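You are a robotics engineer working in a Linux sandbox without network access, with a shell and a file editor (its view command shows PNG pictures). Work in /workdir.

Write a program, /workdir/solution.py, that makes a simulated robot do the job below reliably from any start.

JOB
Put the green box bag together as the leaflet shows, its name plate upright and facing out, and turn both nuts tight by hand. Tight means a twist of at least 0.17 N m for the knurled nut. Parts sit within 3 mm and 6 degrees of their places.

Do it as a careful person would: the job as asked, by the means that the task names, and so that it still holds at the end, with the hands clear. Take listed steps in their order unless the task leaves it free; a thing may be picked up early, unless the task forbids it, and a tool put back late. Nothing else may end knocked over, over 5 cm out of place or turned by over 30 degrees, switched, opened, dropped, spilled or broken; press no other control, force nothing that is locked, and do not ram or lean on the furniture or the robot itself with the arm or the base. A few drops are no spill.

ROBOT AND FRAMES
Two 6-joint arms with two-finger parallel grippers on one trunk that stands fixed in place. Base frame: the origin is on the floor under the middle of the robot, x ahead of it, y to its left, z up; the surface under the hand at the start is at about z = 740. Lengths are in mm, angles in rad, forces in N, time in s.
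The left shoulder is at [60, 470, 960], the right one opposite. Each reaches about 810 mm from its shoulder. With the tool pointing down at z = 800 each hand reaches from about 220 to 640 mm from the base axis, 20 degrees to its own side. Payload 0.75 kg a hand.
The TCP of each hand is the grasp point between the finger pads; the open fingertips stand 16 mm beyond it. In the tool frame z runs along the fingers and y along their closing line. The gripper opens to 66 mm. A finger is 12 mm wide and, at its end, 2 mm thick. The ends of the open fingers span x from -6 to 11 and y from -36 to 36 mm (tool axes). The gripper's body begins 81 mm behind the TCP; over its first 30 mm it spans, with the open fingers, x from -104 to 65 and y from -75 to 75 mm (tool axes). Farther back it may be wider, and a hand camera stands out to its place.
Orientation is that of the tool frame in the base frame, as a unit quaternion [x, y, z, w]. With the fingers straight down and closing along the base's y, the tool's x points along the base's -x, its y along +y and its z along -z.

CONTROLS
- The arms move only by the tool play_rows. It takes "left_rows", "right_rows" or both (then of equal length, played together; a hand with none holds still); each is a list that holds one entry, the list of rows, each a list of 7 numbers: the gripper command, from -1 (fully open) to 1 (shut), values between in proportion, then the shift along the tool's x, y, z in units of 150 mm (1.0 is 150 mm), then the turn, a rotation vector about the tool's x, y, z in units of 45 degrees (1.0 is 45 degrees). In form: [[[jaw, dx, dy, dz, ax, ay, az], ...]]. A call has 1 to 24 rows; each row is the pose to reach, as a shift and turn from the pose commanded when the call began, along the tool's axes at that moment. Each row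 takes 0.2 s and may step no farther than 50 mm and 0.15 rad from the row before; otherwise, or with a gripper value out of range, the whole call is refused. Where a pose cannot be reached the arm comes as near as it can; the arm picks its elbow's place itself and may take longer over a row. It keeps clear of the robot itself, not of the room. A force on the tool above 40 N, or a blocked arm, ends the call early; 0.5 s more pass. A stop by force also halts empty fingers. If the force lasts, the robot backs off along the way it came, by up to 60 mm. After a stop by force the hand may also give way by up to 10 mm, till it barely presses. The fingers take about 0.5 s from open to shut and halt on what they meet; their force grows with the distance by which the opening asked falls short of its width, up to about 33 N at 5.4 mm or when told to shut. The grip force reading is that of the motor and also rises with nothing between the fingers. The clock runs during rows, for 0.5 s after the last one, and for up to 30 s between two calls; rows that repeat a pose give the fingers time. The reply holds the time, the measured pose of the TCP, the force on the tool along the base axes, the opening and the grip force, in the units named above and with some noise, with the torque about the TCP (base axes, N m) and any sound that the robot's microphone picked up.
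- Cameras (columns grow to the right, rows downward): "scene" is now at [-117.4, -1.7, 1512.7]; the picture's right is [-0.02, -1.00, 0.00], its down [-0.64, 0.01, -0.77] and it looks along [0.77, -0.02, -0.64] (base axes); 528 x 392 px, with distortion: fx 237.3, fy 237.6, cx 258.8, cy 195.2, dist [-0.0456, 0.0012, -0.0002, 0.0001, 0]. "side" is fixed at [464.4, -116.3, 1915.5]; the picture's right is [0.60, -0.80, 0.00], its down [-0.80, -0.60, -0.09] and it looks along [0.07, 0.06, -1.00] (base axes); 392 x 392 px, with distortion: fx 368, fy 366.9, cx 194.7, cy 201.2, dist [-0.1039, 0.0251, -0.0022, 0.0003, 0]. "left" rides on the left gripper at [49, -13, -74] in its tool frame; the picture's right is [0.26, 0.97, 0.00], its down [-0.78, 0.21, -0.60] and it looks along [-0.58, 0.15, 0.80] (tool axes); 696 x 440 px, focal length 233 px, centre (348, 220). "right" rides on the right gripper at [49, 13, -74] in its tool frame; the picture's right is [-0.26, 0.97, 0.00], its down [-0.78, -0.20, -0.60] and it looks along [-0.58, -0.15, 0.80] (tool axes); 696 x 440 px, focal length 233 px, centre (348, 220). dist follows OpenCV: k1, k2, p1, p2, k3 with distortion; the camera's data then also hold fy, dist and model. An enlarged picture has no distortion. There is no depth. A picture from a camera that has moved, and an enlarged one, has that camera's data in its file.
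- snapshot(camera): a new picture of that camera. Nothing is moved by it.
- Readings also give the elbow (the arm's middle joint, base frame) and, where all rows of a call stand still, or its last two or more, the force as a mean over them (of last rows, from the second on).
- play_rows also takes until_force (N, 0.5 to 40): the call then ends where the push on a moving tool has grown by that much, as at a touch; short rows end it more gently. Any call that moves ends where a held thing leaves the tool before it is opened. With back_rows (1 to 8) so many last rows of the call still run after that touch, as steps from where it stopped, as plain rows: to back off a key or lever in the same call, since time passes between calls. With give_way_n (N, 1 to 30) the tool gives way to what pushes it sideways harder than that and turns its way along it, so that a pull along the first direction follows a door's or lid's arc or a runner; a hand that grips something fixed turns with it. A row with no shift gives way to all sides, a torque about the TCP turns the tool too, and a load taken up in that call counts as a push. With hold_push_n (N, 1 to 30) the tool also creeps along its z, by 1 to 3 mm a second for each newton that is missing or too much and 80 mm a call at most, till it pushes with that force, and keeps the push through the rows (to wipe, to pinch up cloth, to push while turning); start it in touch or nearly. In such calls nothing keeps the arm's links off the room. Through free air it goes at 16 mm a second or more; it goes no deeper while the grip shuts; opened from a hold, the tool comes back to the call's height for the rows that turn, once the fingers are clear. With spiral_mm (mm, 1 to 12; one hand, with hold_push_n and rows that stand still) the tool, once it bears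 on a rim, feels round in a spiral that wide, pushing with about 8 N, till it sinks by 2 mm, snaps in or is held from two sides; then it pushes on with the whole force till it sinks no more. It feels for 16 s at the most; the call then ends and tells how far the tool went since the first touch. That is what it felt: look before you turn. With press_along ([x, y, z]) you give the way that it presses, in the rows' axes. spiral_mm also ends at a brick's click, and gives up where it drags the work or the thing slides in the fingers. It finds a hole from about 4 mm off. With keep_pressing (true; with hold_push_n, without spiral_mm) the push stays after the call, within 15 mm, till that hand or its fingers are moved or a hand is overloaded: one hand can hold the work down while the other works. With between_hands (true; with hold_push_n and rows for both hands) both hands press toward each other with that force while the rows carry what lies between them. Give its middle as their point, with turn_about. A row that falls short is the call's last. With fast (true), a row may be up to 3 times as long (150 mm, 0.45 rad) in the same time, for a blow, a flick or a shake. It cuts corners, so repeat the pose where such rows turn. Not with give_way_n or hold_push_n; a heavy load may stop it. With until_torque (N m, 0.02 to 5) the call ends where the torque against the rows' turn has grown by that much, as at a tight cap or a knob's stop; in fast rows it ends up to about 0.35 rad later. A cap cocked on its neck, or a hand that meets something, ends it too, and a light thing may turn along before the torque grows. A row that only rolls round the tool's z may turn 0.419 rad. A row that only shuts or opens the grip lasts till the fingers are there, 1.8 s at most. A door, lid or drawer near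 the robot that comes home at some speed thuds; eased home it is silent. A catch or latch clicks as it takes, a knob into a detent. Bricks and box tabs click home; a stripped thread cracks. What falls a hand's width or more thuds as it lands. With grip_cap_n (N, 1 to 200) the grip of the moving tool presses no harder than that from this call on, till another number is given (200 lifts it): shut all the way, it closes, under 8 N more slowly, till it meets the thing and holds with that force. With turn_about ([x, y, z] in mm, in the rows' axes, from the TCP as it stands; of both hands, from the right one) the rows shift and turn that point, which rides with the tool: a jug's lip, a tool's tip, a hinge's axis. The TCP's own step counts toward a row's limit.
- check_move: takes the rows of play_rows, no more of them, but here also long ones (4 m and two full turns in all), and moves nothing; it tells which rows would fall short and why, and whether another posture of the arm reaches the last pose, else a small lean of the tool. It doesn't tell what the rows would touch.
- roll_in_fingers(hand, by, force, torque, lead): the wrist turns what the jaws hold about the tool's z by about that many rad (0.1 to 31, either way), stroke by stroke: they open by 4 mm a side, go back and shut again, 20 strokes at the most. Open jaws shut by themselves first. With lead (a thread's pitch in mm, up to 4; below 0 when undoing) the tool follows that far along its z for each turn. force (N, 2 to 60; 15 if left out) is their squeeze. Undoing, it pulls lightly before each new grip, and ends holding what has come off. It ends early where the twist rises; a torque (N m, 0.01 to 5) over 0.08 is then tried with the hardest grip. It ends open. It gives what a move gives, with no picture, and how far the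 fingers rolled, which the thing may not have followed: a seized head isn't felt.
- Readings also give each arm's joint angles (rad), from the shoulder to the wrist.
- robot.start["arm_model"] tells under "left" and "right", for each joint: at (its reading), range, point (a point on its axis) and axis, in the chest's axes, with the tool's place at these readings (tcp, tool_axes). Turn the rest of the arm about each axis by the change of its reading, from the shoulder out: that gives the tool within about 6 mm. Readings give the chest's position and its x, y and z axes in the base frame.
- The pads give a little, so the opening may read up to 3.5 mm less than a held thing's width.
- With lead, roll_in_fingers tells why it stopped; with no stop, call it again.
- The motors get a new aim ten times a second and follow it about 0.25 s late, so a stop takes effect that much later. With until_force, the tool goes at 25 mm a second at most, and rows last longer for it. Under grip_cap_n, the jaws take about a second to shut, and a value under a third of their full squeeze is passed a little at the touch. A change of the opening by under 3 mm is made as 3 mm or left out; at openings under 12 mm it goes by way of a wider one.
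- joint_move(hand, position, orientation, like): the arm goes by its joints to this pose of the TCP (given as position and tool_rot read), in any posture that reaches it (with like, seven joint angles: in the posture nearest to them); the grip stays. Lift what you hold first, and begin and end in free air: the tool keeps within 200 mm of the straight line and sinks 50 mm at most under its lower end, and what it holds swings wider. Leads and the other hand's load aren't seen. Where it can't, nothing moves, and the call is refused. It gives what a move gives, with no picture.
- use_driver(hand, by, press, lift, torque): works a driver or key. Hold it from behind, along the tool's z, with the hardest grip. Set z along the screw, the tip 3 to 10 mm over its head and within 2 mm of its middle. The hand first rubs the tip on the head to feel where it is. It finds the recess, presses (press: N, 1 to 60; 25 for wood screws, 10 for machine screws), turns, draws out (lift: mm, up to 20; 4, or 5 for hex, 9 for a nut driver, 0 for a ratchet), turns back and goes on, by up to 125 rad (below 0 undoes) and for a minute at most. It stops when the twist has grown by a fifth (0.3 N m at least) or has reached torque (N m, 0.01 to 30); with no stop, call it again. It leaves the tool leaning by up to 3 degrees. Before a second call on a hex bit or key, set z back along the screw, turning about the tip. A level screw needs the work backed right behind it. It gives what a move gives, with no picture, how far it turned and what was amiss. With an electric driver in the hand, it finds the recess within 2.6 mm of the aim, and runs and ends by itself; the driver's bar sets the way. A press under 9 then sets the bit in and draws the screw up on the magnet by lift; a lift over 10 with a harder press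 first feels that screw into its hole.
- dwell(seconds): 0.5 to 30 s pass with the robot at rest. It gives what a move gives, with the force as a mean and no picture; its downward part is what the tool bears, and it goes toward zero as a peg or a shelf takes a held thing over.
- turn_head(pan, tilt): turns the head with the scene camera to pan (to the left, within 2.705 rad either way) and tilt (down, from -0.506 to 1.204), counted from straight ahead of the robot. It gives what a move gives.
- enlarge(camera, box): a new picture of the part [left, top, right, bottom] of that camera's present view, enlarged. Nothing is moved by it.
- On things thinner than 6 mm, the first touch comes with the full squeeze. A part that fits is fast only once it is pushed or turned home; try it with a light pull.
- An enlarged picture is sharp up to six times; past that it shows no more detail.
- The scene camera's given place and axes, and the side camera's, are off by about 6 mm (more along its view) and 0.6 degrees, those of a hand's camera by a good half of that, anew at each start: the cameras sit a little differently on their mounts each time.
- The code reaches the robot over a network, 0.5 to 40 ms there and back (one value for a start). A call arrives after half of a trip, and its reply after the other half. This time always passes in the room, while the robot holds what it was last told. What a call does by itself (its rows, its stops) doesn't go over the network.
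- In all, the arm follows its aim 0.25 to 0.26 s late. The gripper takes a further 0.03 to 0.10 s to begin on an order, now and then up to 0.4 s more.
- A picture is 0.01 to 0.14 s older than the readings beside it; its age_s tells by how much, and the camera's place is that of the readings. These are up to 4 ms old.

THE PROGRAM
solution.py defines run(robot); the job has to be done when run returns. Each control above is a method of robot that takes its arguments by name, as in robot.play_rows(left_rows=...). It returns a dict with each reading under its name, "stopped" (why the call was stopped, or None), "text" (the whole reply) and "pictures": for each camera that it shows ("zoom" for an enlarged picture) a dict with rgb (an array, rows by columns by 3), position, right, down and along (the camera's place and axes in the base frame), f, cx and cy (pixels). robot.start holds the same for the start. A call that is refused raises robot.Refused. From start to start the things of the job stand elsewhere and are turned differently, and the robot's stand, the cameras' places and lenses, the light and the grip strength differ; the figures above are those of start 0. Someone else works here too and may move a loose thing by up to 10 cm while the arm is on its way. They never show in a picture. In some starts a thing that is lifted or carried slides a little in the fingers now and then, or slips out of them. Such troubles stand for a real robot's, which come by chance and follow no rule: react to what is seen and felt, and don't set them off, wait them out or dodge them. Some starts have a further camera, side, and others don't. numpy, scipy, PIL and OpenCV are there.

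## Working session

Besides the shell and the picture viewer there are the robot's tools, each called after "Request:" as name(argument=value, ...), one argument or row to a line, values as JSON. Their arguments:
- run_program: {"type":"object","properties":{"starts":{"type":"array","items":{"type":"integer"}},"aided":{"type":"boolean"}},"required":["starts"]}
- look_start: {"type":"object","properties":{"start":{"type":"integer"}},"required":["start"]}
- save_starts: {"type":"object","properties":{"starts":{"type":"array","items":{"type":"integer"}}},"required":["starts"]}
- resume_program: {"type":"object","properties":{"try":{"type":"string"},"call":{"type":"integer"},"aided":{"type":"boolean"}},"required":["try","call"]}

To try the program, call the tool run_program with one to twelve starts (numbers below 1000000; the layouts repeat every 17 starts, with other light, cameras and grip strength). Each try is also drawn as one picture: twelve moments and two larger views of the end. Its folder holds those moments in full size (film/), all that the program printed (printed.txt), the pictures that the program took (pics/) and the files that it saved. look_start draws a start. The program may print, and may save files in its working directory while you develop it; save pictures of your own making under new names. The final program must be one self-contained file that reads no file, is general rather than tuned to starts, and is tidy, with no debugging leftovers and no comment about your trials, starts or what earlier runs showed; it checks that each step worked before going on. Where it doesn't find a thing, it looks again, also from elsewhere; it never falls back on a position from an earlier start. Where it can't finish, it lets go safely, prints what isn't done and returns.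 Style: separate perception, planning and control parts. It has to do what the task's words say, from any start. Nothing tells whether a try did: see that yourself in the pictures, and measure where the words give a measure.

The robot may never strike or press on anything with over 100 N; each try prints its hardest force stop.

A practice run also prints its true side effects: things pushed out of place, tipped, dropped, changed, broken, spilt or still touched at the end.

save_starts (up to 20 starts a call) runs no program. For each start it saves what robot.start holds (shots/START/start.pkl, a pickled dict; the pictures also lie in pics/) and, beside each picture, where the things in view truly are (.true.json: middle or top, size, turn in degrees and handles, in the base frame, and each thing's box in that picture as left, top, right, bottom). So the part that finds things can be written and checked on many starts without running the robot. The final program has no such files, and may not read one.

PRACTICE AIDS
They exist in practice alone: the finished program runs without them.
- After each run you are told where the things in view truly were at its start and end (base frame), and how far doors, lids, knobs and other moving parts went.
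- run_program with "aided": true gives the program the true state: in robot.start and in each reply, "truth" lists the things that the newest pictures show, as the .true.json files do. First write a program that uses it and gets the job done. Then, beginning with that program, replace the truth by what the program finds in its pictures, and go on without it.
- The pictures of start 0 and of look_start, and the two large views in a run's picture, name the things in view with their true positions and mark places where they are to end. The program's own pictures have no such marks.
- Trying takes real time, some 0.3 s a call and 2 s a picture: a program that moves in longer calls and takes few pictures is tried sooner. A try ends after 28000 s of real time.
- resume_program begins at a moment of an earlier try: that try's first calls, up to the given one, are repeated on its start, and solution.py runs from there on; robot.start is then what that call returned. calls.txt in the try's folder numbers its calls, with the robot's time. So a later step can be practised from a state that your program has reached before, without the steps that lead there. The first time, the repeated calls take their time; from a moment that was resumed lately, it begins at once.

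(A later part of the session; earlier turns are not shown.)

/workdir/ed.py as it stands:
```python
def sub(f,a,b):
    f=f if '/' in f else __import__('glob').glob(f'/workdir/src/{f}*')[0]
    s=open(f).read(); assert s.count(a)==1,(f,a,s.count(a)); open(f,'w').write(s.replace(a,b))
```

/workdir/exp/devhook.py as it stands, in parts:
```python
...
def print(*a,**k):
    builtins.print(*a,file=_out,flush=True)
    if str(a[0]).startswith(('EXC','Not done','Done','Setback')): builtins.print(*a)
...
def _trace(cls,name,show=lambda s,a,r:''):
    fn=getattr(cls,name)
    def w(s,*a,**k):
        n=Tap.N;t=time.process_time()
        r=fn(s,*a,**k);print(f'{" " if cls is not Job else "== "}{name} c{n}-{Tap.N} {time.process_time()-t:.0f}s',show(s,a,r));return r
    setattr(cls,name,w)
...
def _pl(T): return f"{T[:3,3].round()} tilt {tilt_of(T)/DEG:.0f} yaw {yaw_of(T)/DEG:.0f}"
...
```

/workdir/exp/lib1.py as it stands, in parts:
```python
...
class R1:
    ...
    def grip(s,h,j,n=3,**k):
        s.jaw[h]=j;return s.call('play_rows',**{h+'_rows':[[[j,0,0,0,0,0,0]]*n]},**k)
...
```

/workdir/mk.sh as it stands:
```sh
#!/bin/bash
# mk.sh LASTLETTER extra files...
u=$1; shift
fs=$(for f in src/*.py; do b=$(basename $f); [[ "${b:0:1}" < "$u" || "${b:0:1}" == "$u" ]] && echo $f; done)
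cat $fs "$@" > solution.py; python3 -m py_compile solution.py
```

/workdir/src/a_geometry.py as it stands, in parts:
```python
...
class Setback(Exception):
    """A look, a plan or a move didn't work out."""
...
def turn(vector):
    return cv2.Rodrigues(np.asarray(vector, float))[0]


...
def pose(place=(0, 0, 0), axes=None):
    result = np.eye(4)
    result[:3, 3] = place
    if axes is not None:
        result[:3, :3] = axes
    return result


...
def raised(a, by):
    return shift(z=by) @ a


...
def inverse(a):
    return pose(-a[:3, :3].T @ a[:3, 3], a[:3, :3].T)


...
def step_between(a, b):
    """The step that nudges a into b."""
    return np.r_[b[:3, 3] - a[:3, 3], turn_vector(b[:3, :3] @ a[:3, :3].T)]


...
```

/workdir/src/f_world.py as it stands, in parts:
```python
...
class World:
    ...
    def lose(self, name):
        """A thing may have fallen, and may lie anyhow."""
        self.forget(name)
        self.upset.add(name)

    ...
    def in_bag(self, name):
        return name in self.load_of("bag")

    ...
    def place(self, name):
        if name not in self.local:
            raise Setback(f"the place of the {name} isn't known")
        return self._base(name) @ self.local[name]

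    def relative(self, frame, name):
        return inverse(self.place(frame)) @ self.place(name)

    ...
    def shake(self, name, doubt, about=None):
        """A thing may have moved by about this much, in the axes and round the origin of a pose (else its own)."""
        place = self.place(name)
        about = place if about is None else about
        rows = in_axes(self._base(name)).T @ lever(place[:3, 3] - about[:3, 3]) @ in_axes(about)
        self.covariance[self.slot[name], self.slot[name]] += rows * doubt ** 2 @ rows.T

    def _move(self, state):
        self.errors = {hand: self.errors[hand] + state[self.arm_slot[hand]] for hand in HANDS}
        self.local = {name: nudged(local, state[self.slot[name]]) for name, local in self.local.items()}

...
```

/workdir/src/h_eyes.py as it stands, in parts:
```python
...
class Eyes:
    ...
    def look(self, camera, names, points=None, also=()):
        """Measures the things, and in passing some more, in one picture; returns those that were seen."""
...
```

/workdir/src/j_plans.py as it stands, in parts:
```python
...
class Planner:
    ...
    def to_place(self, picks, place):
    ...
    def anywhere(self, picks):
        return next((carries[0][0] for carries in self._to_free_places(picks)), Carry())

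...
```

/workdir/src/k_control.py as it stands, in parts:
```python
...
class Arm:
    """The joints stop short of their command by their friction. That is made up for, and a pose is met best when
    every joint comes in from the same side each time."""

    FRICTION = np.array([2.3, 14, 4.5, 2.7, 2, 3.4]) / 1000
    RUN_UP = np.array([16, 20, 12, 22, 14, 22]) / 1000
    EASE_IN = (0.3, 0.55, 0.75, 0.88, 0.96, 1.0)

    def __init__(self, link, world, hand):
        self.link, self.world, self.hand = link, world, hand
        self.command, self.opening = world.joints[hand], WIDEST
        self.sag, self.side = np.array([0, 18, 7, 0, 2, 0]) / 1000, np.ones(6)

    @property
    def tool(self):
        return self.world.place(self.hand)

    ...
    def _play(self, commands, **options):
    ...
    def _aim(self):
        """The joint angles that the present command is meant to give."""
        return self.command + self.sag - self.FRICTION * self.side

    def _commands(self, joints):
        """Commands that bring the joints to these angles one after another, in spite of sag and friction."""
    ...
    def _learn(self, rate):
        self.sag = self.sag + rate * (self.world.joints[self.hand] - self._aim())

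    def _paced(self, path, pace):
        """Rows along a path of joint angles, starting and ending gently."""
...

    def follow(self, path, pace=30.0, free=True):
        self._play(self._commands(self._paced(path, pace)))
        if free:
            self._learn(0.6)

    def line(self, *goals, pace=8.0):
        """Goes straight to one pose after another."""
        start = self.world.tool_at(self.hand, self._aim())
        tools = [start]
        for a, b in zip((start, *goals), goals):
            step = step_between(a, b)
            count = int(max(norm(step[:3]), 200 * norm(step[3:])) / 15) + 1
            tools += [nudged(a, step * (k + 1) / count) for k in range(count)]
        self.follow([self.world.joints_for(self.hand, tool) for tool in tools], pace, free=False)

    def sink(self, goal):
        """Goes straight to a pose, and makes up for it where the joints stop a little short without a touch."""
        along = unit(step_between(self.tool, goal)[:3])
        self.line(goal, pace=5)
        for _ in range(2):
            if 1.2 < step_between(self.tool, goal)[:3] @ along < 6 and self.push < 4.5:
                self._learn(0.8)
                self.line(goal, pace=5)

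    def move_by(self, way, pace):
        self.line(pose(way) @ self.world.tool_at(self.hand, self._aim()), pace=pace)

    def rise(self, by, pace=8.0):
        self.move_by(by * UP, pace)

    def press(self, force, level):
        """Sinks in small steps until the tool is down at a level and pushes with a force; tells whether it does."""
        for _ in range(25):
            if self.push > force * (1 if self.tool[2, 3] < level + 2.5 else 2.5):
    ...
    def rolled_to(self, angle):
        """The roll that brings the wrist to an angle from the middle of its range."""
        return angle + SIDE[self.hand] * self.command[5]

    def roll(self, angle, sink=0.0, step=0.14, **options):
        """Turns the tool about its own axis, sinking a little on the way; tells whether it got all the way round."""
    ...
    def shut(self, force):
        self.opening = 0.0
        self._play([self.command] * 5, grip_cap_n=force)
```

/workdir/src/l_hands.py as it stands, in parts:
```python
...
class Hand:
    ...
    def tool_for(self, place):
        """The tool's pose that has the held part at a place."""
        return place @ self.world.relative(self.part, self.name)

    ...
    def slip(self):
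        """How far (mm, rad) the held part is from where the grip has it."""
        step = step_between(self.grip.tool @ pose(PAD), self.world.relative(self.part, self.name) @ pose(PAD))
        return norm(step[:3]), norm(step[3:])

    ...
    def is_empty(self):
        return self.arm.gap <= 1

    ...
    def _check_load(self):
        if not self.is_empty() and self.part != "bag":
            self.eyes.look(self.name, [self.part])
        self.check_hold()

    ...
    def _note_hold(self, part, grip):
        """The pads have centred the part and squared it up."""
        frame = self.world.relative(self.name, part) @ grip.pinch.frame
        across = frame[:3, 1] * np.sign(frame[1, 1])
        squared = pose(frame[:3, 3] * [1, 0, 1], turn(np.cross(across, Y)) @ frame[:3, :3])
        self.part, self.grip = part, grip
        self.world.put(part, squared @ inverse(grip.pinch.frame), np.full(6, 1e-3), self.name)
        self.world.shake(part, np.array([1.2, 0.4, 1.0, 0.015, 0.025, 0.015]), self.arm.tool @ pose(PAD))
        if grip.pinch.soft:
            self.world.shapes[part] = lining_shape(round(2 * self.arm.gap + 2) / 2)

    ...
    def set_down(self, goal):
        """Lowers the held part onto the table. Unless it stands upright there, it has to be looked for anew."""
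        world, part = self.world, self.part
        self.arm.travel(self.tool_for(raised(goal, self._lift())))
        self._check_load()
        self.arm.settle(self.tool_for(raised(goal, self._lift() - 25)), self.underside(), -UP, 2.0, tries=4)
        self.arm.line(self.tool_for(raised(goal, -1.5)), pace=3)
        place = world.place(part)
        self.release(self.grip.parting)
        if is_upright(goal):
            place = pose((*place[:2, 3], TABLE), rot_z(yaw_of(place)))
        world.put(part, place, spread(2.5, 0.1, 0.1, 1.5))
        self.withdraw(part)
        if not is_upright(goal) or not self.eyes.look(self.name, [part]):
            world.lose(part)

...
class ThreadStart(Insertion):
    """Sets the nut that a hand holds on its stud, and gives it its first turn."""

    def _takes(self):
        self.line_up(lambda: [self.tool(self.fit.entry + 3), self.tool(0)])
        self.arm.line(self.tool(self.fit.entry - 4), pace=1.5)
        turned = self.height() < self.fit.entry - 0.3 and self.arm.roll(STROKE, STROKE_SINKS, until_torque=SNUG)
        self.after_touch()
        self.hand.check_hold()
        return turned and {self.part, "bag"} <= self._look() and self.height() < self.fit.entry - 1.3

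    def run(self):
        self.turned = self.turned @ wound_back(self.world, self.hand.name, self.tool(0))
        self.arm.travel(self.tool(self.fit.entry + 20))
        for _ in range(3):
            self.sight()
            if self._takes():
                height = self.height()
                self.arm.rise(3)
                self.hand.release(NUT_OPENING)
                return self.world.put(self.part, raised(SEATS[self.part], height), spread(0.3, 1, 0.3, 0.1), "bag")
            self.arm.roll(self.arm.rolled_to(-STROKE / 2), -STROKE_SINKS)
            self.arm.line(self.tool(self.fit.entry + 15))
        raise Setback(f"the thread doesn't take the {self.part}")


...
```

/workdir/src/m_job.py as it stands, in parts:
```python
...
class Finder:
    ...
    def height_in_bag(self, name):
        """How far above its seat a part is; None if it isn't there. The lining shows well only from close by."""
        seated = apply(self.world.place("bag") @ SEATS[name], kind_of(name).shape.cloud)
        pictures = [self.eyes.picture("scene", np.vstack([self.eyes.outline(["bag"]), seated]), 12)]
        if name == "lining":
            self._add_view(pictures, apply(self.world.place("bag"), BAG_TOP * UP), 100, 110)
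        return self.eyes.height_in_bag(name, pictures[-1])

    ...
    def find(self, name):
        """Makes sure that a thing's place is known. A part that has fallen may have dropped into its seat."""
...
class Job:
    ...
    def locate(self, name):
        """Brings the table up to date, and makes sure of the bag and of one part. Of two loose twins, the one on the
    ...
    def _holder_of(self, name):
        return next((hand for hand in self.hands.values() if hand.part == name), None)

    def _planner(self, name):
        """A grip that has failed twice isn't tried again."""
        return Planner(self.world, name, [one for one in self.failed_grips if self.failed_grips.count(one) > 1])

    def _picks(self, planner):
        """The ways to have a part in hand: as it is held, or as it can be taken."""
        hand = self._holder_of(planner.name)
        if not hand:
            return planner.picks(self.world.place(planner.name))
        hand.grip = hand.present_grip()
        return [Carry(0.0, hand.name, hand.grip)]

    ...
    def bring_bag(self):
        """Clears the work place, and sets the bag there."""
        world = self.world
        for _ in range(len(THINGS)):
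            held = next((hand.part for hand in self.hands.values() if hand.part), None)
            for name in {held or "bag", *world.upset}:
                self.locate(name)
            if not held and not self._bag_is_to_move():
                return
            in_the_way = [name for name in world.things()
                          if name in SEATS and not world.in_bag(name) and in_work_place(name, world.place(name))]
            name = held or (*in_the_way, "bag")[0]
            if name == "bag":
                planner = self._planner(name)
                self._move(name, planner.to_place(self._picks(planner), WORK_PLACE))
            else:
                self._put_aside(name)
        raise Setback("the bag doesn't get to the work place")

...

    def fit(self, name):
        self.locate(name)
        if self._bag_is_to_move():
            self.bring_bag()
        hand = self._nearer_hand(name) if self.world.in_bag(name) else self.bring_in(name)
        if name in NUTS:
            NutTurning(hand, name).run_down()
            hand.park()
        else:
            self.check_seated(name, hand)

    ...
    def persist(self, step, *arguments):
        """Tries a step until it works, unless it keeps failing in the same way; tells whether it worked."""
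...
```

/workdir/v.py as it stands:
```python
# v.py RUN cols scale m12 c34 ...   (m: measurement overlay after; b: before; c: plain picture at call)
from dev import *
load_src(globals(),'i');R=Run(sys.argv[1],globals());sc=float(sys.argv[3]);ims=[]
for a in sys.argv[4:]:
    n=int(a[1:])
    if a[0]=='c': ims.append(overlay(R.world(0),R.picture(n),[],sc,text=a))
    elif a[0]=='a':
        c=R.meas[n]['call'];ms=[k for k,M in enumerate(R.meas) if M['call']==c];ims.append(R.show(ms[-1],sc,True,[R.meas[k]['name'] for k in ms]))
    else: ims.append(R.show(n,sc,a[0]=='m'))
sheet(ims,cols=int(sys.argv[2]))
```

```bash
cd /workdir && cp old/solution_final_a.py solution.py && cp -r src old/src_041
cat src/j_plans.py
```

```text
# =============================================================================
# Planning: which hand takes a part, how, and where to
# =============================================================================

LIFT, STAND_OFF, RUN_IN = 28.0, 25.0, 15.0
FINGER_PLAY = 1.2
MOST_SLANT, EASY_SLANT = 51 * DEG, 35 * DEG
RELAY_COST = 5.0
WORK_PLACE = pose((264, 12, TABLE), rot_z(-90 * DEG))  # where both arms reach the bag well


def in_work_place(name, place):
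    points = apply(inverse(WORK_PLACE) @ place, kind_of(name).shape.cloud)
    return (np.abs(points[:, :2]) < (165, 95)).all(1).any()


def depth_in(shape, tool, opening):
    """How far the tool, given in a shape's frame, has to back off until its fingers are clear of that."""
    points = apply(inverse(tool), shape.cloud)
    near = (np.abs(points[:, :2] - PAD[:2]) < (30, opening / 2 + 30)).all(1)
    return FINGER_TIP[0, 2] - points[near, 2].min(initial=FINGER_TIP[0, 2])


class Grip:
    """A way to hold a part: the tool's pose in the part's frame. A nut is held close to the wrist's own axis."""

    def __init__(self, shape, pinch, lean, flipped, on_axis):
        corner_drop = 5 * (abs(np.cos(lean)) + abs(np.sin(lean)) - 1)
        pad = PAD * [0.3, 1, 1] if on_axis else PAD
        self.tool = (pinch.frame @ shift(z=-corner_drop) @ pose(axes=rot_y(lean) @ rot_z(np.pi * flipped))
                     @ pose(-pad))
        self.pinch, self.lean, self.width = pinch, abs(lean), pinch.width
        self.opening, self.parting = min(pinch.width + 20, WIDEST), min(pinch.width + 10, WIDEST)
        self.depth = depth_in(shape, self.tool, self.opening)

    def slid_to(self, tool):
        grip = copy(self)
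        grip.tool = tool
        return grip

    def clears(self, shape):
        """Whether the hand touches the part with its pads alone."""
        fingers = [body for gap in (self.width + 3, self.opening) for body in finger_bodies(self.tool, gap)]
        return (HAND_BODY.distance(apply(inverse(self.tool), shape.cloud), 10) > 7
                and all(finger.distance(apply(inverse(place), shape.cloud), 1.0) > 0.5 for finger, place in fingers))


@lru_cache(None)
def all_grips(kind):
    grips = [Grip(kind.shape, pinch, lean, flipped, kind is KINDS["nut"] and lean == 0) for pinch in kind.pinches
             for lean in np.r_[-50:51:5] * DEG for flipped in (0, 1)]
    return [grip for grip in grips if grip.clears(kind.shape)]


def gripping_pose(shape, place, grip):
    """The tool's pose for a grip. Beside a thin part that lies on the table, the fingertips touch down."""
    tool = place @ grip.tool
    if apply(place, shape.hull)[:, 2].max() < TABLE + 8.5 and np.ptp(shape.hull @ place[2, :3]) < 7:
        tool = raised(tool, TABLE - 1 - apply(tool, fingertips(grip.opening))[:, 2].min())
    return tool


def slant(tool):
    return np.arccos(np.clip(-tool[2, 2], -1, 1))


def within_reach(hand, point, reach=680.0):
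    """Whether a point over the table isn't plainly too far for a hand."""
    return norm((point - SHOULDER[hand])[:2]) < reach


def safe_tilt(shape, place):
    """From how far over a part falls back into the way it lies at a place."""
    size = np.ptp(shape.hull @ (rot_z(-yaw_of(place)) @ place[:3, :3]).T, axis=0)
    return 0.6 * np.arctan2(size[:2].min(), size[2])


def seat_of(world, name):
    """Where a part belongs, going by what it slides into."""
    seats = [world.place(host) @ inverse(SEATS.get(host, np.eye(4))) @ SEATS[name] for host in fit_of(name).hosts]
    return nudged(seats[0], step_between(seats[0], seats[-1]) / 2)


def ways_round(name):
    """The turns that make no difference to a part."""
    kind = kind_of(name)
    return [pose(axes=rot_z(a)) for a in np.arange(12) * 30 * DEG] if kind.is_round else kind.alike


def lead_in(name, turned, corner):
    """Poses of a part, as against its seat, that bring it in. A snug part dips one lower corner in on a slant, until
    that lies against the wall, and comes upright as it sinks; so it finds its way from 2 mm off."""
    fit, half = fit_of(name), kind_of(name).shape.high
    toward, snug = fit.snug * np.array([*corner, 0]), fit.snug.sum()
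    drop = 5.5 if snug == 2 else 6.5
    tilt = np.array([-toward[1] * drop / (2 * half[1]), toward[0] * drop / (2 * half[0]), 0])
    stages = [(-3.1, -3, 1), (2.1, 7.5, 1)] + [(2.0, 12.5, 0.9)] * int(snug == 2) + [(0.5, drop * snug + 9, 0)]
    return [pose(toward * (half + aside) + (0, fit.bias, fit.entry - depth), turn(share * tilt))
            @ pose(-toward * half) @ turned for aside, depth, share in stages[:None if snug else 2]]


class Carry:
    """A hand, its grip, and where the part is to go: a pose over the table, or a turn in its seat. before: the
    carry that has to come first."""

    def __init__(self, cost=np.inf, hand=None, grip=None, goal=None, before=None):
        self.cost, self.hand, self.grip, self.goal, self.before = cost, hand, grip, goal, before

    def __lt__(self, rival):
        return self.cost < rival.cost

    def first(self):
        return self.before.first() if self.before else self


class Planner:
    """Plans for one part."""

    def __init__(self, world, name, banned=()):
        self.world, self.name, self.kind, self.banned = world, name, kind_of(name), banned
        self.around = {hand: Surroundings(world, hand, [name, *world.riding_on(name)]) for hand in HANDS}
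        self.seatings = {}

    def _cost(self, hand, tool, grip, gap, rise, finger_room=2.0):
        """Of having the tool here, if it can also rise and back off from here."""
        top, back, around = raised(tool, rise), backed(tool, grip.depth + STAND_OFF), self.around[hand]
        if norm(apply(top, (0, 0, -TOOL_LENGTH)) - SHOULDER[hand]) > 615 or not around.reaches(top):
            return np.inf
        cost = around.cost(tool, gap, finger_room)
        return cost if cost < np.inf and around.cost(back, gap, 0.0) < np.inf else np.inf

    def _grips(self, place, wanted=lambda grip: True):
        """The ways to take the part from a place, the most upright first: (least cost, hand, grip)."""
        slants = [(slant(place @ grip.tool), grip) for grip in all_grips(self.kind) if wanted(grip)]
        grips = [(grip.pinch.cost + (max(grip.lean, angle) / (20 * DEG)) ** 2, grip) for angle, grip in slants
                 if angle < MOST_SLANT]
        hands = [hand for hand in HANDS if within_reach(hand, apply(place, self.kind.shape.middle), 830)]
        return [(cost, hand, grip) for cost, grip in sorted(grips, key=lambda pair: pair[0])
                for hand in hands if (hand, grip) not in self.banned]

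    def _pick_cost(self, hand, grip, place):
        return self._cost(hand, gripping_pose(self.kind.shape, place, grip), grip, grip.opening, 50)

    def picks(self, place, before=None):
        """All the ways in which the part can be taken from a place, the best first."""
        spent = before.cost + RELAY_COST if before else 0.0
        picks = [Carry(spent + least + self._pick_cost(hand, grip, place), hand, grip, None, before)
                 for least, hand, grip in self._grips(place)]
        return sorted(pick for pick in picks if pick.cost < np.inf)

    # --- to the seat ----------------------------------------------------------------------------------------

    def release_height(self, hand, tool, gap):
        """How far above its seat the part has to be let go, for the fingers to stay clear."""
        fit = fit_of(self.name)
        heights = np.arange(fit.last, np.clip(fit.entry - 12, 1, 30), 1.5)
        return next((h for h in heights if min(self.around[hand].finger_room(raised(tool, h), g)
                                               for g in (gap - 10, gap)) >= FINGER_PLAY), None)

    def _fit_to_seat(self, grip):
        """A nut has to be held on the wrist's axis."""
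        nut = inverse(grip.tool) @ pose(grip.pinch.frame[:3, 3])
        return grip.pinch.steady and (self.name not in NUTS or (slant(nut) < 4.5 * DEG and norm(nut[:2, 3]) < 3.5))

    def seating(self, hand, grip):
        """The best way round to bring the part to its seat."""
        best, seat, rise = Carry(), seat_of(self.world, self.name), fit_of(self.name).entry + LIFT
        for turned in ways_round(self.name) if self._fit_to_seat(grip) else ():
            tool = seat @ turned @ grip.tool
            if slant(tool) < MOST_SLANT + 2 * DEG and self.around[hand].reaches(raised(tool, rise)):
                height = self.release_height(hand, tool, grip.parting)
                if height is not None:
                    cost = self._cost(hand, raised(tool, height), grip, grip.parting, rise - height, FINGER_PLAY)
                    best = min(best, Carry(cost + height / 10, hand, grip, turned))
        return best

    def to_seat(self, place):
        best, seat = Carry(), seat_of(self.world, self.name)
        hands = [hand for hand in HANDS if within_reach(hand, seat[:3, 3], 580)]
        for least, hand, grip in self._grips(place, self._fit_to_seat):
            if least > best.cost - 0.5:
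                break
            known = self.seatings.get((hand, grip), Carry(0.0))
            cost = least + self._pick_cost(hand, grip, place) if hand in hands and known.cost < np.inf else np.inf
            if cost < best.cost - 0.5:
                known = self.seatings[hand, grip] = known if known.hand else self.seating(hand, grip)
                best = min(best, Carry(cost + known.cost, hand, grip, known.goal))
        return best

    # --- to a place on the table ----------------------------------------------------------------------------

    def _letting_go(self, grip, place):
        """The pose in which to let the part go so that it comes to lie at a place: tilted, if that spares the hand
        a steep slant."""
        if self.kind.is_round:
            place = place @ pose(axes=rot_z(-np.arctan2(grip.tool[1, 1], grip.tool[0, 1])))
        tool = place @ grip.tool
        if slant(tool) <= EASY_SLANT:
            return place
        tilt = min(slant(tool) - EASY_SLANT, safe_tilt(self.kind.shape, place)) * unit(np.cross(UP, tool[:3, 2]))
        middle = apply(place, self.kind.shape.middle)
        return on_table(self.kind.shape, pose(middle, turn(tilt)) @ pose(-middle) @ place)

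    def to_place(self, picks, place):
        best, steepest, tried = Carry(), MOST_SLANT + safe_tilt(self.kind.shape, place), set()
        for pick in picks:
            if pick.cost > best.cost - 0.5:
                break
            if self.kind.is_round or slant(place @ pick.grip.tool) < steepest:
                goal = self._letting_go(pick.grip, place)
                tool, tilt = goal @ pick.grip.tool, np.arccos(min(goal[2, :3] @ place[2, :3], 1))
                key = pick.hand, *tool.round(2).flat
                if slant(tool) < MOST_SLANT and key not in tried:
                    tried.add(key)
                    cost = pick.cost + 3 * tilt + self._cost(pick.hand, tool, pick.grip, pick.grip.parting, 50)
                    best = min(best, Carry(cost, pick.hand, pick.grip, goal, pick.before))
        return best

    def room_at(self, place):
        before_robot = apply(place, self.kind.shape.hull)[:, 0].min() - BASE_PLATE.high[0]
        return self.kind.shape.distance(apply(inverse(place), self.around["left"].things), min(before_robot, 60.0))

    def _rests(self):
        """The ways in which the part lies safely, round its middle, and no more upset than it has to be."""
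        shape = self.kind.shape
        rests = [rest @ alike for rest in self.kind.rests if safe_tilt(shape, rest) > 11 * DEG
                 for alike in self.kind.alike[:1 if is_upright(rest) else None]]
        most = max(tilt_of(rests[0]), min(tilt_of(self.world.place(self.name)), 90 * DEG)) + 30 * DEG
        rests = [rest for rest in rests if tilt_of(rest) < most]
        return [pose(-apply(rest, shape.middle) * [1, 1, 0]) @ rest for rest in rests]

    def _free_places(self, hands):
        """For the spots on the table that one of some hands gets to, the handiest first: the poses in which the part
        lies free there."""
        y, rests = -SEATS.get(self.name, np.eye(4))[0, 3], self._rests()
        handy = np.array([400.0, 240.0 * np.sign(y if abs(y) > 60 else self.world.place(self.name)[1, 3]), TABLE])
        spots, taken = box(range(260, 620, 35), range(-420, 421, 35), (TABLE,)), []
        for spot in spots[np.argsort(norm(spots - handy))]:
            if all(norm(spot - used) > 50 for used in taken) and any(within_reach(hand, spot) for hand in hands):
                places = [pose(spot, rot_z(yaw)) @ rest for rest in rests for yaw in np.arange(12) * 30 * DEG]
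                places = [place for place in places if self.room_at(place) > 35 and not in_work_place(self.name, place)]
                if len(places) > 2:
                    taken.append(spot)
                    yield places

    def _to_free_places(self, picks):
        """For each of some handy spots that the picks lead to: (carry, place) pairs, the best first."""
        for places in islice(self._free_places({pick.hand for pick in picks}), 14):
            carries = [(self.to_place(picks, place), place) for place in places]
            if any(carry.hand for carry, _ in carries):
                yield sorted((pair for pair in carries if pair[0].hand), key=lambda pair: pair[0])

    def anywhere(self, picks):
        return next((carries[0][0] for carries in self._to_free_places(picks)), Carry())

    def relay(self, picks):
        """The first of the carries, from place to place on the table, after which the part can go to its seat."""
        for _ in range(3):
            reached, ways = [], []
            for carries in self._to_free_places(picks):
                reached.append(carries)
                costs = ((carry.cost + self.to_seat(place).cost, carry) for carry, place in carries)
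                ways += islice((way for way in costs if way[0] < np.inf), 2)
                if len(ways) >= 5:
                    break
            if ways:
                return min(ways)[1].first()
            onward = [pair for carries in reached[:2] for pair in carries[::len(carries) // 9 + 1]]
            picks = sorted(pick for carry, place in onward for pick in self.picks(place, carry))
            picks = sorted({(pick.hand, pick.grip): pick for pick in picks[::-1]}.values())
        return Carry()

    # --- out of a corner ------------------------------------------------------------------------------------

    def _pushed(self, place, spot, way):
        """The poses that the part goes through as a fingertip pushes it at a spot; off its middle, that turns it."""
        shape = self.kind.shape
        girth = np.mean(norm(((shape.cloud - shape.middle) @ place[:3, :3].T)[:, :2]) ** 2) / 2
        for k in range(8):
            at = spot + way * k / 8
            arm = (at - apply(place, shape.middle)) * [1, 1, 0]
            place = pose(at + way / 8, turn(np.cross(arm, way / 8) / (girth + arm @ arm))) @ pose(-at) @ place
            yield place

    def _sides(self, place):
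        """Spots along the top of the part's sides, each with the direction that leads out."""
        points, normals, _ = skin_of(self.kind)
        points, normals, sides = apply(place, points), unit(normals) @ place[:3, :3].T, []
        for k in np.argsort(-points[:, 2]):
            if abs(normals[k, 2]) < 0.5 and all(norm((points[k] - spot)[:2]) > 12 for spot, _ in sides):
                sides.append((points[k], unit(normals[k] * [1, 1, 0])))
        return sides

    def push(self, place):
        """How a fingertip can push the part to where it can be taken: the hand, its first pose, and its way."""
        pushes, least = [], min(self.room_at(place), 6) - 1
        for spot, out in self._sides(place):
            for length in (35, 70):
                places = list(self._pushed(place, spot, -length * out))
                turned = norm(step_between(place, places[-1])[3:])
                if turned < 70 * DEG and all(self.room_at(one) >= least for one in places):
                    pushes.append((length / 7 + 20 * turned - self.room_at(places[-1]), spot, out, length, places[-1]))
        for _, spot, out, length, end in sorted(pushes, key=lambda push: push[0]):
            start, way = np.r_[(spot + RUN_IN * out)[:2], max(spot[2] - 10, TABLE - 0.5)], -(length + RUN_IN) * out
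            if len(self.picks(end)) > 2:
                touch = min(pressing_pose(self.world, hand, self.name, start, way) for hand in HANDS)
                if touch.hand:
                    return touch.hand, touch.goal, way
        return None, None, None


def viewing_pose(world, point, radius, height, sights):
    """The best hand and tool pose for a look at what lies within a radius of a point, with the fingers at a height
    over it. sights: the directions from which it has been seen already."""
    spots, bodies = circle(*point, 0.6 * radius, 12), world.bodies(world.things()) + [(BASE_PLATE, np.eye(4))]
    best = Carry()
    for hand in (hand for hand in HANDS if not world.riding_on(hand)):
        around = Surroundings(world, hand)
        for yaw, lean, more in box(np.arange(12) * 30 * DEG, np.r_[-15:46:15] * DEG, (0, 50, 100)):
            tool = pose(point, pointing_down(yaw, lean)) @ shift(15, 0, -height / np.cos(lean) - more)
            cost = around.cost(tool, WIDEST, 20.0) + abs(lean) + more / 40
            if cost < best.cost:
                eye = (tool @ world.local[hand + " camera"])[:3, 3]
                cost += 10 * np.mean(cast(bodies, eye, spots - eye)[0] < 0.97)
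                cost += sum(10 * max(unit(eye - point) @ sight - 0.65, 0) for sight in sights)
                best = min(best, Carry(cost, hand, goal=tool))
    return best.hand, best.goal


def pressing_pose(world, hand, name, spot, way=np.zeros(3)):
    """The best pose that has a hand's shut fingertips at a spot on or beside a part, free to go a way from there."""
    whole, others, best = Surroundings(world, hand), Surroundings(world, hand, [name]), Carry()
    stops = [(whole, 0, 45), (whole, 0, 4), (others, 0.5, 4), (others, 1, 4), (others, 1, 45)]
    for yaw, lean, _ in box(np.arange(12) * 30 * DEG, np.r_[-45:46:15] * DEG, (0,)):
        tool = pose(spot, pointing_down(yaw, lean)) @ pose(-fingertips(0).mean(0))
        tool = raised(tool, spot[2] - apply(tool, fingertips(0))[:, 2].min())
        cost = 4 * abs(lean) + 3 * abs(tool[:3, 1] @ unit(np.cross(way, UP))) - 8 * min(tool[:3, 2] @ unit(way), 0)
        for around, share, rise in stops:
            cost += around.cost(pose(share * way + rise * UP) @ tool, 0) if cost < best.cost else np.inf
        best = min(best, Carry(cost, hand, goal=tool))
    return best


def steadying_pose(world, hand, nut):
    """The best pose in which a hand holds the handle's arch on the side that is far from a nut, clear of the other
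    hand however that rolls; and its cost."""
    around = Surroundings(world, hand, ["handle"], np.arange(12) * 30 * DEG)
    away, crown = -np.sign(world.relative("handle", nut)[0, 3]), next(p for p in KINDS["handle"].pinches if p.steady)
    tools = [world.place("handle") @ shift(z=3.3) @ pose(axes=rot_y(away * along)) @ shift(z=-3.3) @ grip.tool
             for along in np.r_[20:41:10] * DEG for grip in all_grips(KINDS["handle"]) if grip.pinch is crown]
    costs = [around.cost(tool, WIDEST) + slant(tool) if around.reaches(raised(tool, 50)) else np.inf for tool in tools]
    return min(costs), tools[np.argmin(costs)]
```

```bash
cd /workdir && sed -n 1,400p src/f_world.py; grep -n "^LIFT\|LIFT =" src/*.py
```

```text
# =============================================================================
# Perception: where everything is, and how surely
# =============================================================================

ENOUGH_EDGES = 0.55


def spread(across, up, tilt, yaw):
    """Six standard deviations of a pose, from mm and degrees."""
    return np.array([across, across, up, tilt * DEG, tilt * DEG, yaw * DEG])


def lever(offset):
    """Carries a step over to a point that lies this far from the one it was told for."""
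    result = np.eye(6)
    result[:3, 3:] = -skew(offset)
    return result


def in_axes(place):
    return np.kron(np.eye(2), place[:3, :3])


class World:
    """A Kalman filter over a tree of frames. Hands ride on arms whose errors are learnt as it goes, cameras on
    hands, and things stand on the table (None), ride on a hand, or sit on a stand or in the bag."""

    ARM_ERRORS = np.r_[[0.025] * 6, 5, 5, 5, 0.001, 0.0015, 0.004, 0.004]  # joint zeros, base shift, sag
    TOOL_WOBBLE = spread(0.35, 0.35, 0.12, 0.1)
    PICTURE_ERROR = spread(0.1, 0.15, 0.12, 0.08)

    def __init__(self, scene_camera):
        frames = (*HANDS, "left camera", "right camera", "scene camera", *THINGS)
        arm = len(self.ARM_ERRORS)
        self.arm_slot = {hand: slice(k * arm, (k + 1) * arm) for k, hand in enumerate(HANDS)}
        self.slot = {name: slice(2 * arm + 6 * k, 2 * arm + 6 * k + 6) for k, name in enumerate(frames)}
        self.covariance = np.diag(np.r_[self.ARM_ERRORS, self.ARM_ERRORS, np.zeros(6 * len(frames))] ** 2)
        self.errors = {hand: np.zeros(arm) for hand in HANDS}
        self.parent, self.local, self.joints, self.gap = {}, {}, {}, {}
        self.missed, self.upset = set(), set()
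        self.last_place = {name: pose((*WORK_AREA.mean(0), TABLE)) for name in THINGS}
        self.shapes = {name: kind_of(name).shape for name in THINGS} | {hand: OPEN_FINGERS for hand in HANDS}
        self.put("scene camera", scene_camera, spread(6, 6, 0.6, 0.6))
        for hand in HANDS:
            self.put(hand, np.eye(4), self.TOOL_WOBBLE)
            self.put(hand + " camera", camera_mount(hand), spread(2.8, 2.8, 0.3, 0.3), hand)
        for stand, stock in STOCK.items():
            for part, offset in stock.items():
                self.put(part, offset, spread(1.0, 0.2, 0.7, 0.7), stand)

    # --- the tree -------------------------------------------------------------------------------------------

    def put(self, name, local, doubt, parent=None):
        """Starts afresh with a frame."""
        slot = self.slot[name]
        self.parent[name], self.local[name] = parent, local
        self.covariance[slot, :] = self.covariance[:, slot] = 0
        self.covariance[slot, slot] = np.diag(doubt ** 2)

    def forget(self, name):
        if self.knows(name):
            self.last_place[name] = self.place(name)
        self.local.pop(name, None)

    def lose(self, name):
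        """A thing may have fallen, and may lie anyhow."""
        self.forget(name)
        self.upset.add(name)

    def miss(self, name):
        """A thing isn't seen where it was. The first time, it or its stand has likely just been shifted."""
        if name in self.missed:
            self.lose(name)
        elif not self.in_bag(name):
            self.forget(self.parent[name] or name)
        self.missed.add(name)

    def flip(self, name, flip):
        """A thing turns out to lie another way round than was thought."""
        change = np.eye(len(self.covariance))
        change[self.slot[name], self.slot[name]] = lever(self.local[name][:3, :3] @ flip[:3, 3])
        self.local[name], self.covariance = self.local[name] @ flip, change @ self.covariance @ change.T

    def swap(self, a, b):
        """Two like things on the table change names."""
        order = np.arange(len(self.covariance))
        order[self.slot[a]], order[self.slot[b]] = order[self.slot[b]].copy(), order[self.slot[a]].copy()
        self.covariance = self.covariance[np.ix_(order, order)]
        self.local[a], self.local[b] = self.local[b], self.local[a]

    def knows(self, name):
        return name is None or (name in self.local and self.knows(self.parent[name]))

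    def things(self):
        return [name for name in THINGS if self.knows(name)]

    def load_of(self, name):
        """The parts that a thing carries, and where; also while its own place isn't known."""
        return {part: self.local[part] for part in SEATS if part in self.local and self.parent[part] == name}

    def in_bag(self, name):
        return name in self.load_of("bag")

    def riding_on(self, frame):
        """The things that move with a frame."""
        own = [name for name in THINGS if name in self.local and self.parent[name] == frame]
        return own + [name for child in own for name in self.riding_on(child)]

    def _true_joints(self, hand, q):
        errors = self.errors[hand]
        return q + errors[:6] + np.r_[0, errors[9:], 0] * weight_on_joints(hand, q)

    def _base(self, name):
        """The pose of what a frame rides on."""
        if name in HANDS:
            return pose(self.errors[name][6:9]) @ forward(name, self._true_joints(name, self.joints[name]))
        return np.eye(4) if self.parent[name] is None else self.place(self.parent[name])

    def place(self, name):
        if name not in self.local:
            raise Setback(f"the place of the {name} isn't known")
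        return self._base(name) @ self.local[name]

    def relative(self, frame, name):
        return inverse(self.place(frame)) @ self.place(name)

    def joints_for(self, hand, tool):
        """What the joints read when the tool is truly at this pose."""
        true = backward(hand, pose(-self.errors[hand][6:9]) @ tool @ inverse(self.local[hand]))
        return 2 * true - self._true_joints(hand, true)

    def tool_at(self, hand, q):
        return pose(self.errors[hand][6:9]) @ forward(hand, self._true_joints(hand, q)) @ self.local[hand]

    def _slope(self, name, point):
        """How a point riding on a frame shifts and turns with the filter's state."""
        rows = np.zeros((6, len(self.covariance)))
        while name is not None:
            rows[:, self.slot[name]] = lever(point - self.place(name)[:3, 3]) @ in_axes(self._base(name))
            if name in HANDS:
                q = self.joints[name]
                joints = jacobian(name, self._true_joints(name, q), point)
                rows[:, self.arm_slot[name]] = np.c_[joints, np.eye(6, 3), (joints * weight_on_joints(name, q))[:, 1:5]]
            name = self.parent[name]
        return rows

    def _relative_slope(self, frame, name):
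        origin = self.place(name)[:3, 3]
        return self._slope(name, origin) - self._slope(frame, origin)

    def doubt(self, frame, name):
        """The covariance of a thing's pose as against a frame, in base axes."""
        rows = self._relative_slope(frame, name)
        return rows @ self.covariance @ rows.T

    def attach(self, name, parent):
        """From now on the thing moves with another frame."""
        place, rows = self.place(name), self._relative_slope(parent, name)
        self.parent[name] = parent
        base = self._base(name)
        self.local[name] = inverse(base) @ place
        change = np.eye(len(self.covariance))
        change[self.slot[name]] = in_axes(base).T @ rows
        self.covariance = change @ self.covariance @ change.T

    def shake(self, name, doubt, about=None):
        """A thing may have moved by about this much, in the axes and round the origin of a pose (else its own)."""
        place = self.place(name)
        about = place if about is None else about
        rows = in_axes(self._base(name)).T @ lever(place[:3, 3] - about[:3, 3]) @ in_axes(about)
        self.covariance[self.slot[name], self.slot[name]] += rows * doubt ** 2 @ rows.T

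    def _move(self, state):
        self.errors = {hand: self.errors[hand] + state[self.arm_slot[hand]] for hand in HANDS}
        self.local = {name: nudged(local, state[self.slot[name]]) for name, local in self.local.items()}

    def know(self, name, place, doubt):
        """Takes in that a thing is at a place, within a doubt."""
        rows = self._slope(name, self.place(name)[:3, 3])
        gain = self.covariance @ rows.T @ np.linalg.inv(rows @ self.covariance @ rows.T + np.diag(doubt ** 2))
        self._move(gain @ step_between(self.place(name), place))
        self.covariance -= gain @ rows @ self.covariance

    def read(self, hand, q, gap):
        """New readings. What the arm's model leaves unexplained changes as the arm moves."""
        keep = np.exp(-norm(q - self.joints.get(hand, q)) / 0.6)
        slot = self.slot[hand]
        self.joints[hand], self.gap[hand] = q, gap
        self.local[hand] = nudged(np.eye(4), keep * step_between(np.eye(4), self.local[hand]))
        self.covariance[slot, :] *= keep
        self.covariance[:, slot] *= keep
        self.covariance[slot, slot] += np.diag((1 - keep ** 2) * self.TOOL_WOBBLE ** 2)

    def readings(self):
        return dict(self.joints), dict(self.gap)

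    @contextmanager
    def as_in(self, picture):
        """The arms as they were when a picture was taken."""
        now, (self.joints, self.gap) = self.readings(), picture.readings
        try:
            yield
        finally:
            self.joints, self.gap = now

    def snapshot(self):
        return dict(self.errors), dict(self.local), dict(self.parent), self.covariance.copy()

    def restore(self, saved):
        self.errors, self.local, self.parent = (dict(part) for part in saved[:3])
        self.covariance = saved[3].copy()

    # --- measuring ------------------------------------------------------------------------------------------

    def bodies(self, names):
        return [(self.shapes[name], self.place(name)) for name in names]

    def in_the_way(self, camera, name):
        """All that may hide a thing from a camera, or lie behind it."""
        bodies = self.bodies([thing for thing in self.things() if thing != name]) + [(BASE_PLATE, np.eye(4))]
        if self.knows("bag") and not (name == "lining" and self.in_bag(name)):
            bodies.append((SHADE, self.place("bag")))
        for hand in HANDS:
            tool = self.place(hand)
            if name != hand:
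                bodies += finger_bodies(tool, self.gap[hand])
            if camera != hand + " camera":
                bodies += arm_bodies(hand, self.joints[hand], tool)
        return bodies

    def edges(self, picture, name, extra=np.zeros(6)):
        bodies = [(self.shapes[name], nudged(self.place(name), extra))] + self.in_the_way(picture.camera, name)
        return Edges(picture, self.place(picture.camera), bodies)

    def measure(self, picture, name):
        """Fits a thing (or a hand's open fingers) to a picture, and keeps the result if enough of its edges are
        there. Returns that share, or None if too little of the thing is in view."""
        saved, rows = self.snapshot(), self._relative_slope(picture.camera, name)
        prior = rows @ self.covariance @ rows.T + np.diag(self.PICTURE_ERROR ** 2)
        information, step = np.linalg.inv(prior), np.zeros(6)
        gain = self.covariance @ rows.T @ information
        edges = self.edges(picture, name)
        if len(edges) < 25:
            return None
        doubt = np.median(edges.doubt(prior))
        for width in [None] * (int(doubt > 0.8) + int(doubt > 8)) + [2.5, 1.5, 1.0]:
            if width is None:
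                step = step + edges.search(prior, -information @ step)
            else:
                change, told, share = edges.refine(prior, -information @ step, width)
                step = step + change
            self.restore(saved)
            self._move(gain @ step)
            edges = self.edges(picture, name, step - rows @ gain @ step)
            if len(edges) < 15:
                share = 0.0
                break
        if share < ENOUGH_EDGES:
            self.restore(saved)
            return share
        rows = self._relative_slope(picture.camera, name)
        prior = rows @ self.covariance @ rows.T + np.diag(self.PICTURE_ERROR ** 2)
        gain = self.covariance @ rows.T @ np.linalg.inv(prior)
        self.covariance -= gain @ (prior - np.linalg.inv(np.linalg.inv(prior) + told)) @ gain.T
        self.covariance = (self.covariance + self.covariance.T) / 2
        return share
src/j_plans.py:7:LIFT, STAND_OFF, RUN_IN = 28.0, 25.0, 15.0
```

```bash
cd /workdir && grep -n "STOP" runs/040_start114/log.txt | cut -c1-200; n=$(grep -n "STOP" runs/040_start114/log.txt | head -1 | cut -d: -f1); sed -n "$((n-22)),$((n+3))p" runs/040_start114/log.txt | cut -c1-190; python3 - <<'E'
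import pickle,numpy as np
from scipy.spatial.transform import Rotation as R
d=pickle.load(open('runs/040_start114/dev.pkl','rb'))
for i in (405,407,408,409):
    r=d['log'][i][2];print(i,R.from_quat(r['left_tool_rot']).as_matrix()[2].round(2),r['left_ft_force'],r['left_finger_gap'],r['left_grip_force'])
E
python3 v.py 040_start114 2 0.8 c406 c412 2>&1 | tail -2
```

```text
376:  STOP 408 play_rows stopped in row 1 (left hand): the force on the tool passed its limit at 40 N (the readings are from after the stop); the commanded pose is now the measured one
602:  STOP 770 play_rows stopped in row 16 (left hand): the torque grew by the amount asked; the commanded pose is now the measured one
677:  STOP 892 play_rows stopped in row 16 (right hand): the torque grew by the amount asked; the commanded pose is now the measured one
   m265 c353 left f487 plate 0.59 -0.6 0.5 2.5 0.8 14.6 -4.3
   m266 c353 left f487 plate 0.85 6.2 -0.2 2.1 1.6 6.2 3.3
Setback: the plate isn't held the way that was planned
== _seating c356-356 0s NONE slip 7.2 64.3
 relay c356-356 1s plate picks 1 left lean 0 pinch [ 0.  0. 27.] w3.5 cost 2.7 goal [245. 247. 758.] tilt 71 yaw -79
   m267 c358 left f534 plate 0.79 -0.9 -0.5 -2.9 -0.2 7.9 -1.2
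   m268 c358 left f534 plate 0.86 0.4 -0.3 -2.5 0.5 4.1 -1.3
   m269 c358 left f534 plate 0.90 0.3 -0.3 -3.3 0.4 6.1 -1.3
 settle c358-359 0s True miss [1.77 0.57] sag [-0. 13.  7. -3. -2.  1.]
 set_down c356-364 2s left F [0.3, -0.1, -2.7]
   m270 c369 scene f1458 bag 0.96 -0.0 -0.0 0.0 0.0 0.0 0.0
 review_table c366-369 2s ho78 re34 ri83 ha95 wa99 wa99 nu97 nu98 unknown ['plate']
   m271 c370 scene f1460 bag 0.97 0.0 -0.0 0.0 0.0 0.0 -0.0
   m272 c370 scene f1460 plate 0.30 0.0 0.0 0.0 0.0 0.0 0.0
   m273 c370 scene f1460 plate 0.31 0.0 0.0 0.0 0.0 0.0 0.0
 height_in_bag c369-370 0s plate None
 likely_spots c383-383 2s plate near [245. 246. 757.] [[269.0, 242.0, 742.0]]
  READ plate left camera c 393 [0] True
 identify c396-396 3s plate True [266. 226. 742.] tilt 90 yaw -13 unread {'divider 1', 'divider 2'} m2.09 e0.97 t90 | m2.09 e0.97 t90 | m2.08 e0.97 t90
   m274 c400 left f870 plate 1.00 1.5 -0.3 -0.3 0.1 0.0 -0.1
 settle c401-405 0s True miss [0.15 0.04] sag [-1. 16.  4. -1.  1. -4.]
   m275 c406 left f842 plate 1.00 0.1 -0.3 0.0 0.1 0.0 -0.0
  STOP 408 play_rows stopped in row 1 (left hand): the force on the tool passed its limit at 40 N (the readings are from after the stop); the commanded pose is now the measured one
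Setback: the left arm was stopped: stopped in row 1 (left hand): the force on the tool passed its limit at 40 N (the readings are from after the stop); the commanded pose is now the measured
   m276 c417 scene f1458 bag 0.97 -0.0 -0.0 0.0 0.0 0.0 0.0
 review_table c414-417 2s ho77 re33 pl92 ri82 ha94 wa100 wa99 nu96 nu98 unknown []
405 [ 0.65 -0.03 -0.76] [-1.7, 1.0, 1.5] 65.7 0.0
407 [ 0.65 -0.03 -0.76] [-4.4, 13.3, 24.9] 66.0 1.1
408 [ 0.65 -0.04 -0.76] [0.4, 0.4, 0.2] 49.0 31.2
409 [ 0.65 -0.03 -0.76] [0.6, -0.5, 0.7] 61.9 0.0
```

```bash
cd /workdir && cat > /tmp/e.py <<'E'
from ed import sub
sub('k','''    def follow(self, path, pace=30.0, free=True):
        self._play(self._commands(self._paced(path, pace)))
''','''    def follow(self, path, pace=30.0, free=True, **options):
        self._play(self._commands(self._paced(path, pace)), **options)
''')
sub('k','def line(self, *goals, pace=8.0):','def line(self, *goals, pace=8.0, **options):')
sub('k','for tool in tools], pace, free=False)\n','''for tool in tools], pace, free=False, **options)

    def _relax(self):
        """Stops pushing on what the tool has met, but stays in touch."""
        self._play([self.command + self.world.joints[self.hand] - self._aim()] * 2)
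''')
sub('k','''                self._learn(0.8)
                self.line(goal, pace=5)
''','''                self._learn(0.8)
                self.line(goal, pace=5)
        if self.push > self.FIRM_TOUCH:
            self._relax()

    def lower(self, goal):
        """Goes straight down to a pose, or until what the hand holds bears on something."""
        try:
            self.line(goal, pace=3, until_force=self.FIRM_TOUCH)
        except Setback:
            self._relax()
''')
sub('k','''    EASE_IN = (0.3, 0.55, 0.75, 0.88, 0.96, 1.0)
''','''    EASE_IN = (0.3, 0.55, 0.75, 0.88, 0.96, 1.0)
    FIRM_TOUCH = 15.0
''')
sub('l','''        if not self.is_empty() and self.part != "bag":
            self.eyes.look(self.name, [self.part])
''','''        """The bag is too big to be seen by the hand that holds it."""
        if not self.is_empty():
            self.eyes.look("scene" if self.part == "bag" else self.name, [self.part])
''')
sub('l','''        self.world.shake(part, np.array([1.2, 0.4, 1.0, 0.015, 0.025, 0.015]), self.arm.tool @ pose(PAD))
''','''        droop = 0.06 if part == "bag" else 0.015
        self.world.shake(part, np.array([1.2, 0.4, 1.0, droop, 0.025, droop]), self.arm.tool @ pose(PAD))
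''')
sub('l','self.arm.line(self.tool_for(raised(goal, -1.5)), pace=3)','self.arm.lower(self.tool_for(raised(goal, -1.5)))')
sub('l','''    """Sets the nut that a hand holds on its stud, and gives it its first turn."""

    def _takes(self):
''','''    """Sets the nut that a hand holds on its stud, and gives it its first turn. A light grip softens the jolt that the
    bag gets as the thread catches."""

    def _takes(self):
        self.arm.shut(GENTLE_GRIP)
''')
sub('l','''            self.arm.roll(self.arm.rolled_to(-STROKE / 2), -STROKE_SINKS)
''','''            self.arm.shut(FULL_GRIP)
            self.arm.roll(self.arm.rolled_to(-STROKE / 2), -STROKE_SINKS)
''')
sub('m','''                planner = self._planner(name)
                self._move(name, planner.to_place(self._picks(planner), WORK_PLACE))
''','''                planner = self._planner(name)
                picks = self._picks(planner)
                carry = planner.to_place(picks, WORK_PLACE)
                self._move(name, carry if carry.hand or not held else planner.anywhere(picks))
''')
sub('m','''    def fit(self, name):
        self.locate(name)
''','''    def _check_under(self, nut):
        """The parts that a nut goes on lie loose, and may have been jolted off since they were put on."""
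        world, washer = self.world, nut.replace("nut", "washer")
        for name in ("handle", washer):
            if world.in_bag(name) and self.finder.height_in_bag(name) is None:
                world.lose(name)
        self.finder.find("handle")
        if not world.in_bag("handle"):
            raise Setback("the handle has come off its studs")
        if not world.in_bag(washer):
            self.fit(washer)

    def fit(self, name):
        if name in NUTS and not (self._holder_of(name) or self.world.in_bag(name)):
            self.finder.find("bag")
            self._check_under(name)
        self.locate(name)
''')
E
PYTHONPATH=. python3 /tmp/e.py && cat > exp/onlybag.py <<'E'


def run_(self):
    self.persist(self.survey);builtins.print(self.persist(self.bring_bag),_pl(self.world.place('bag')))
Job.run=run_
_trace(Hand,'_check_load',lambda s,a,r:f"off {step_between(inverse(s.grip.tool),s.world.relative(s.name,s.part))*[1,1,1,57.3,57.3,57.3]} slip {s.slip()}")
E
./mk.sh m exp/devhook.py exp/onlybag.py
```

```text
(no output)
```

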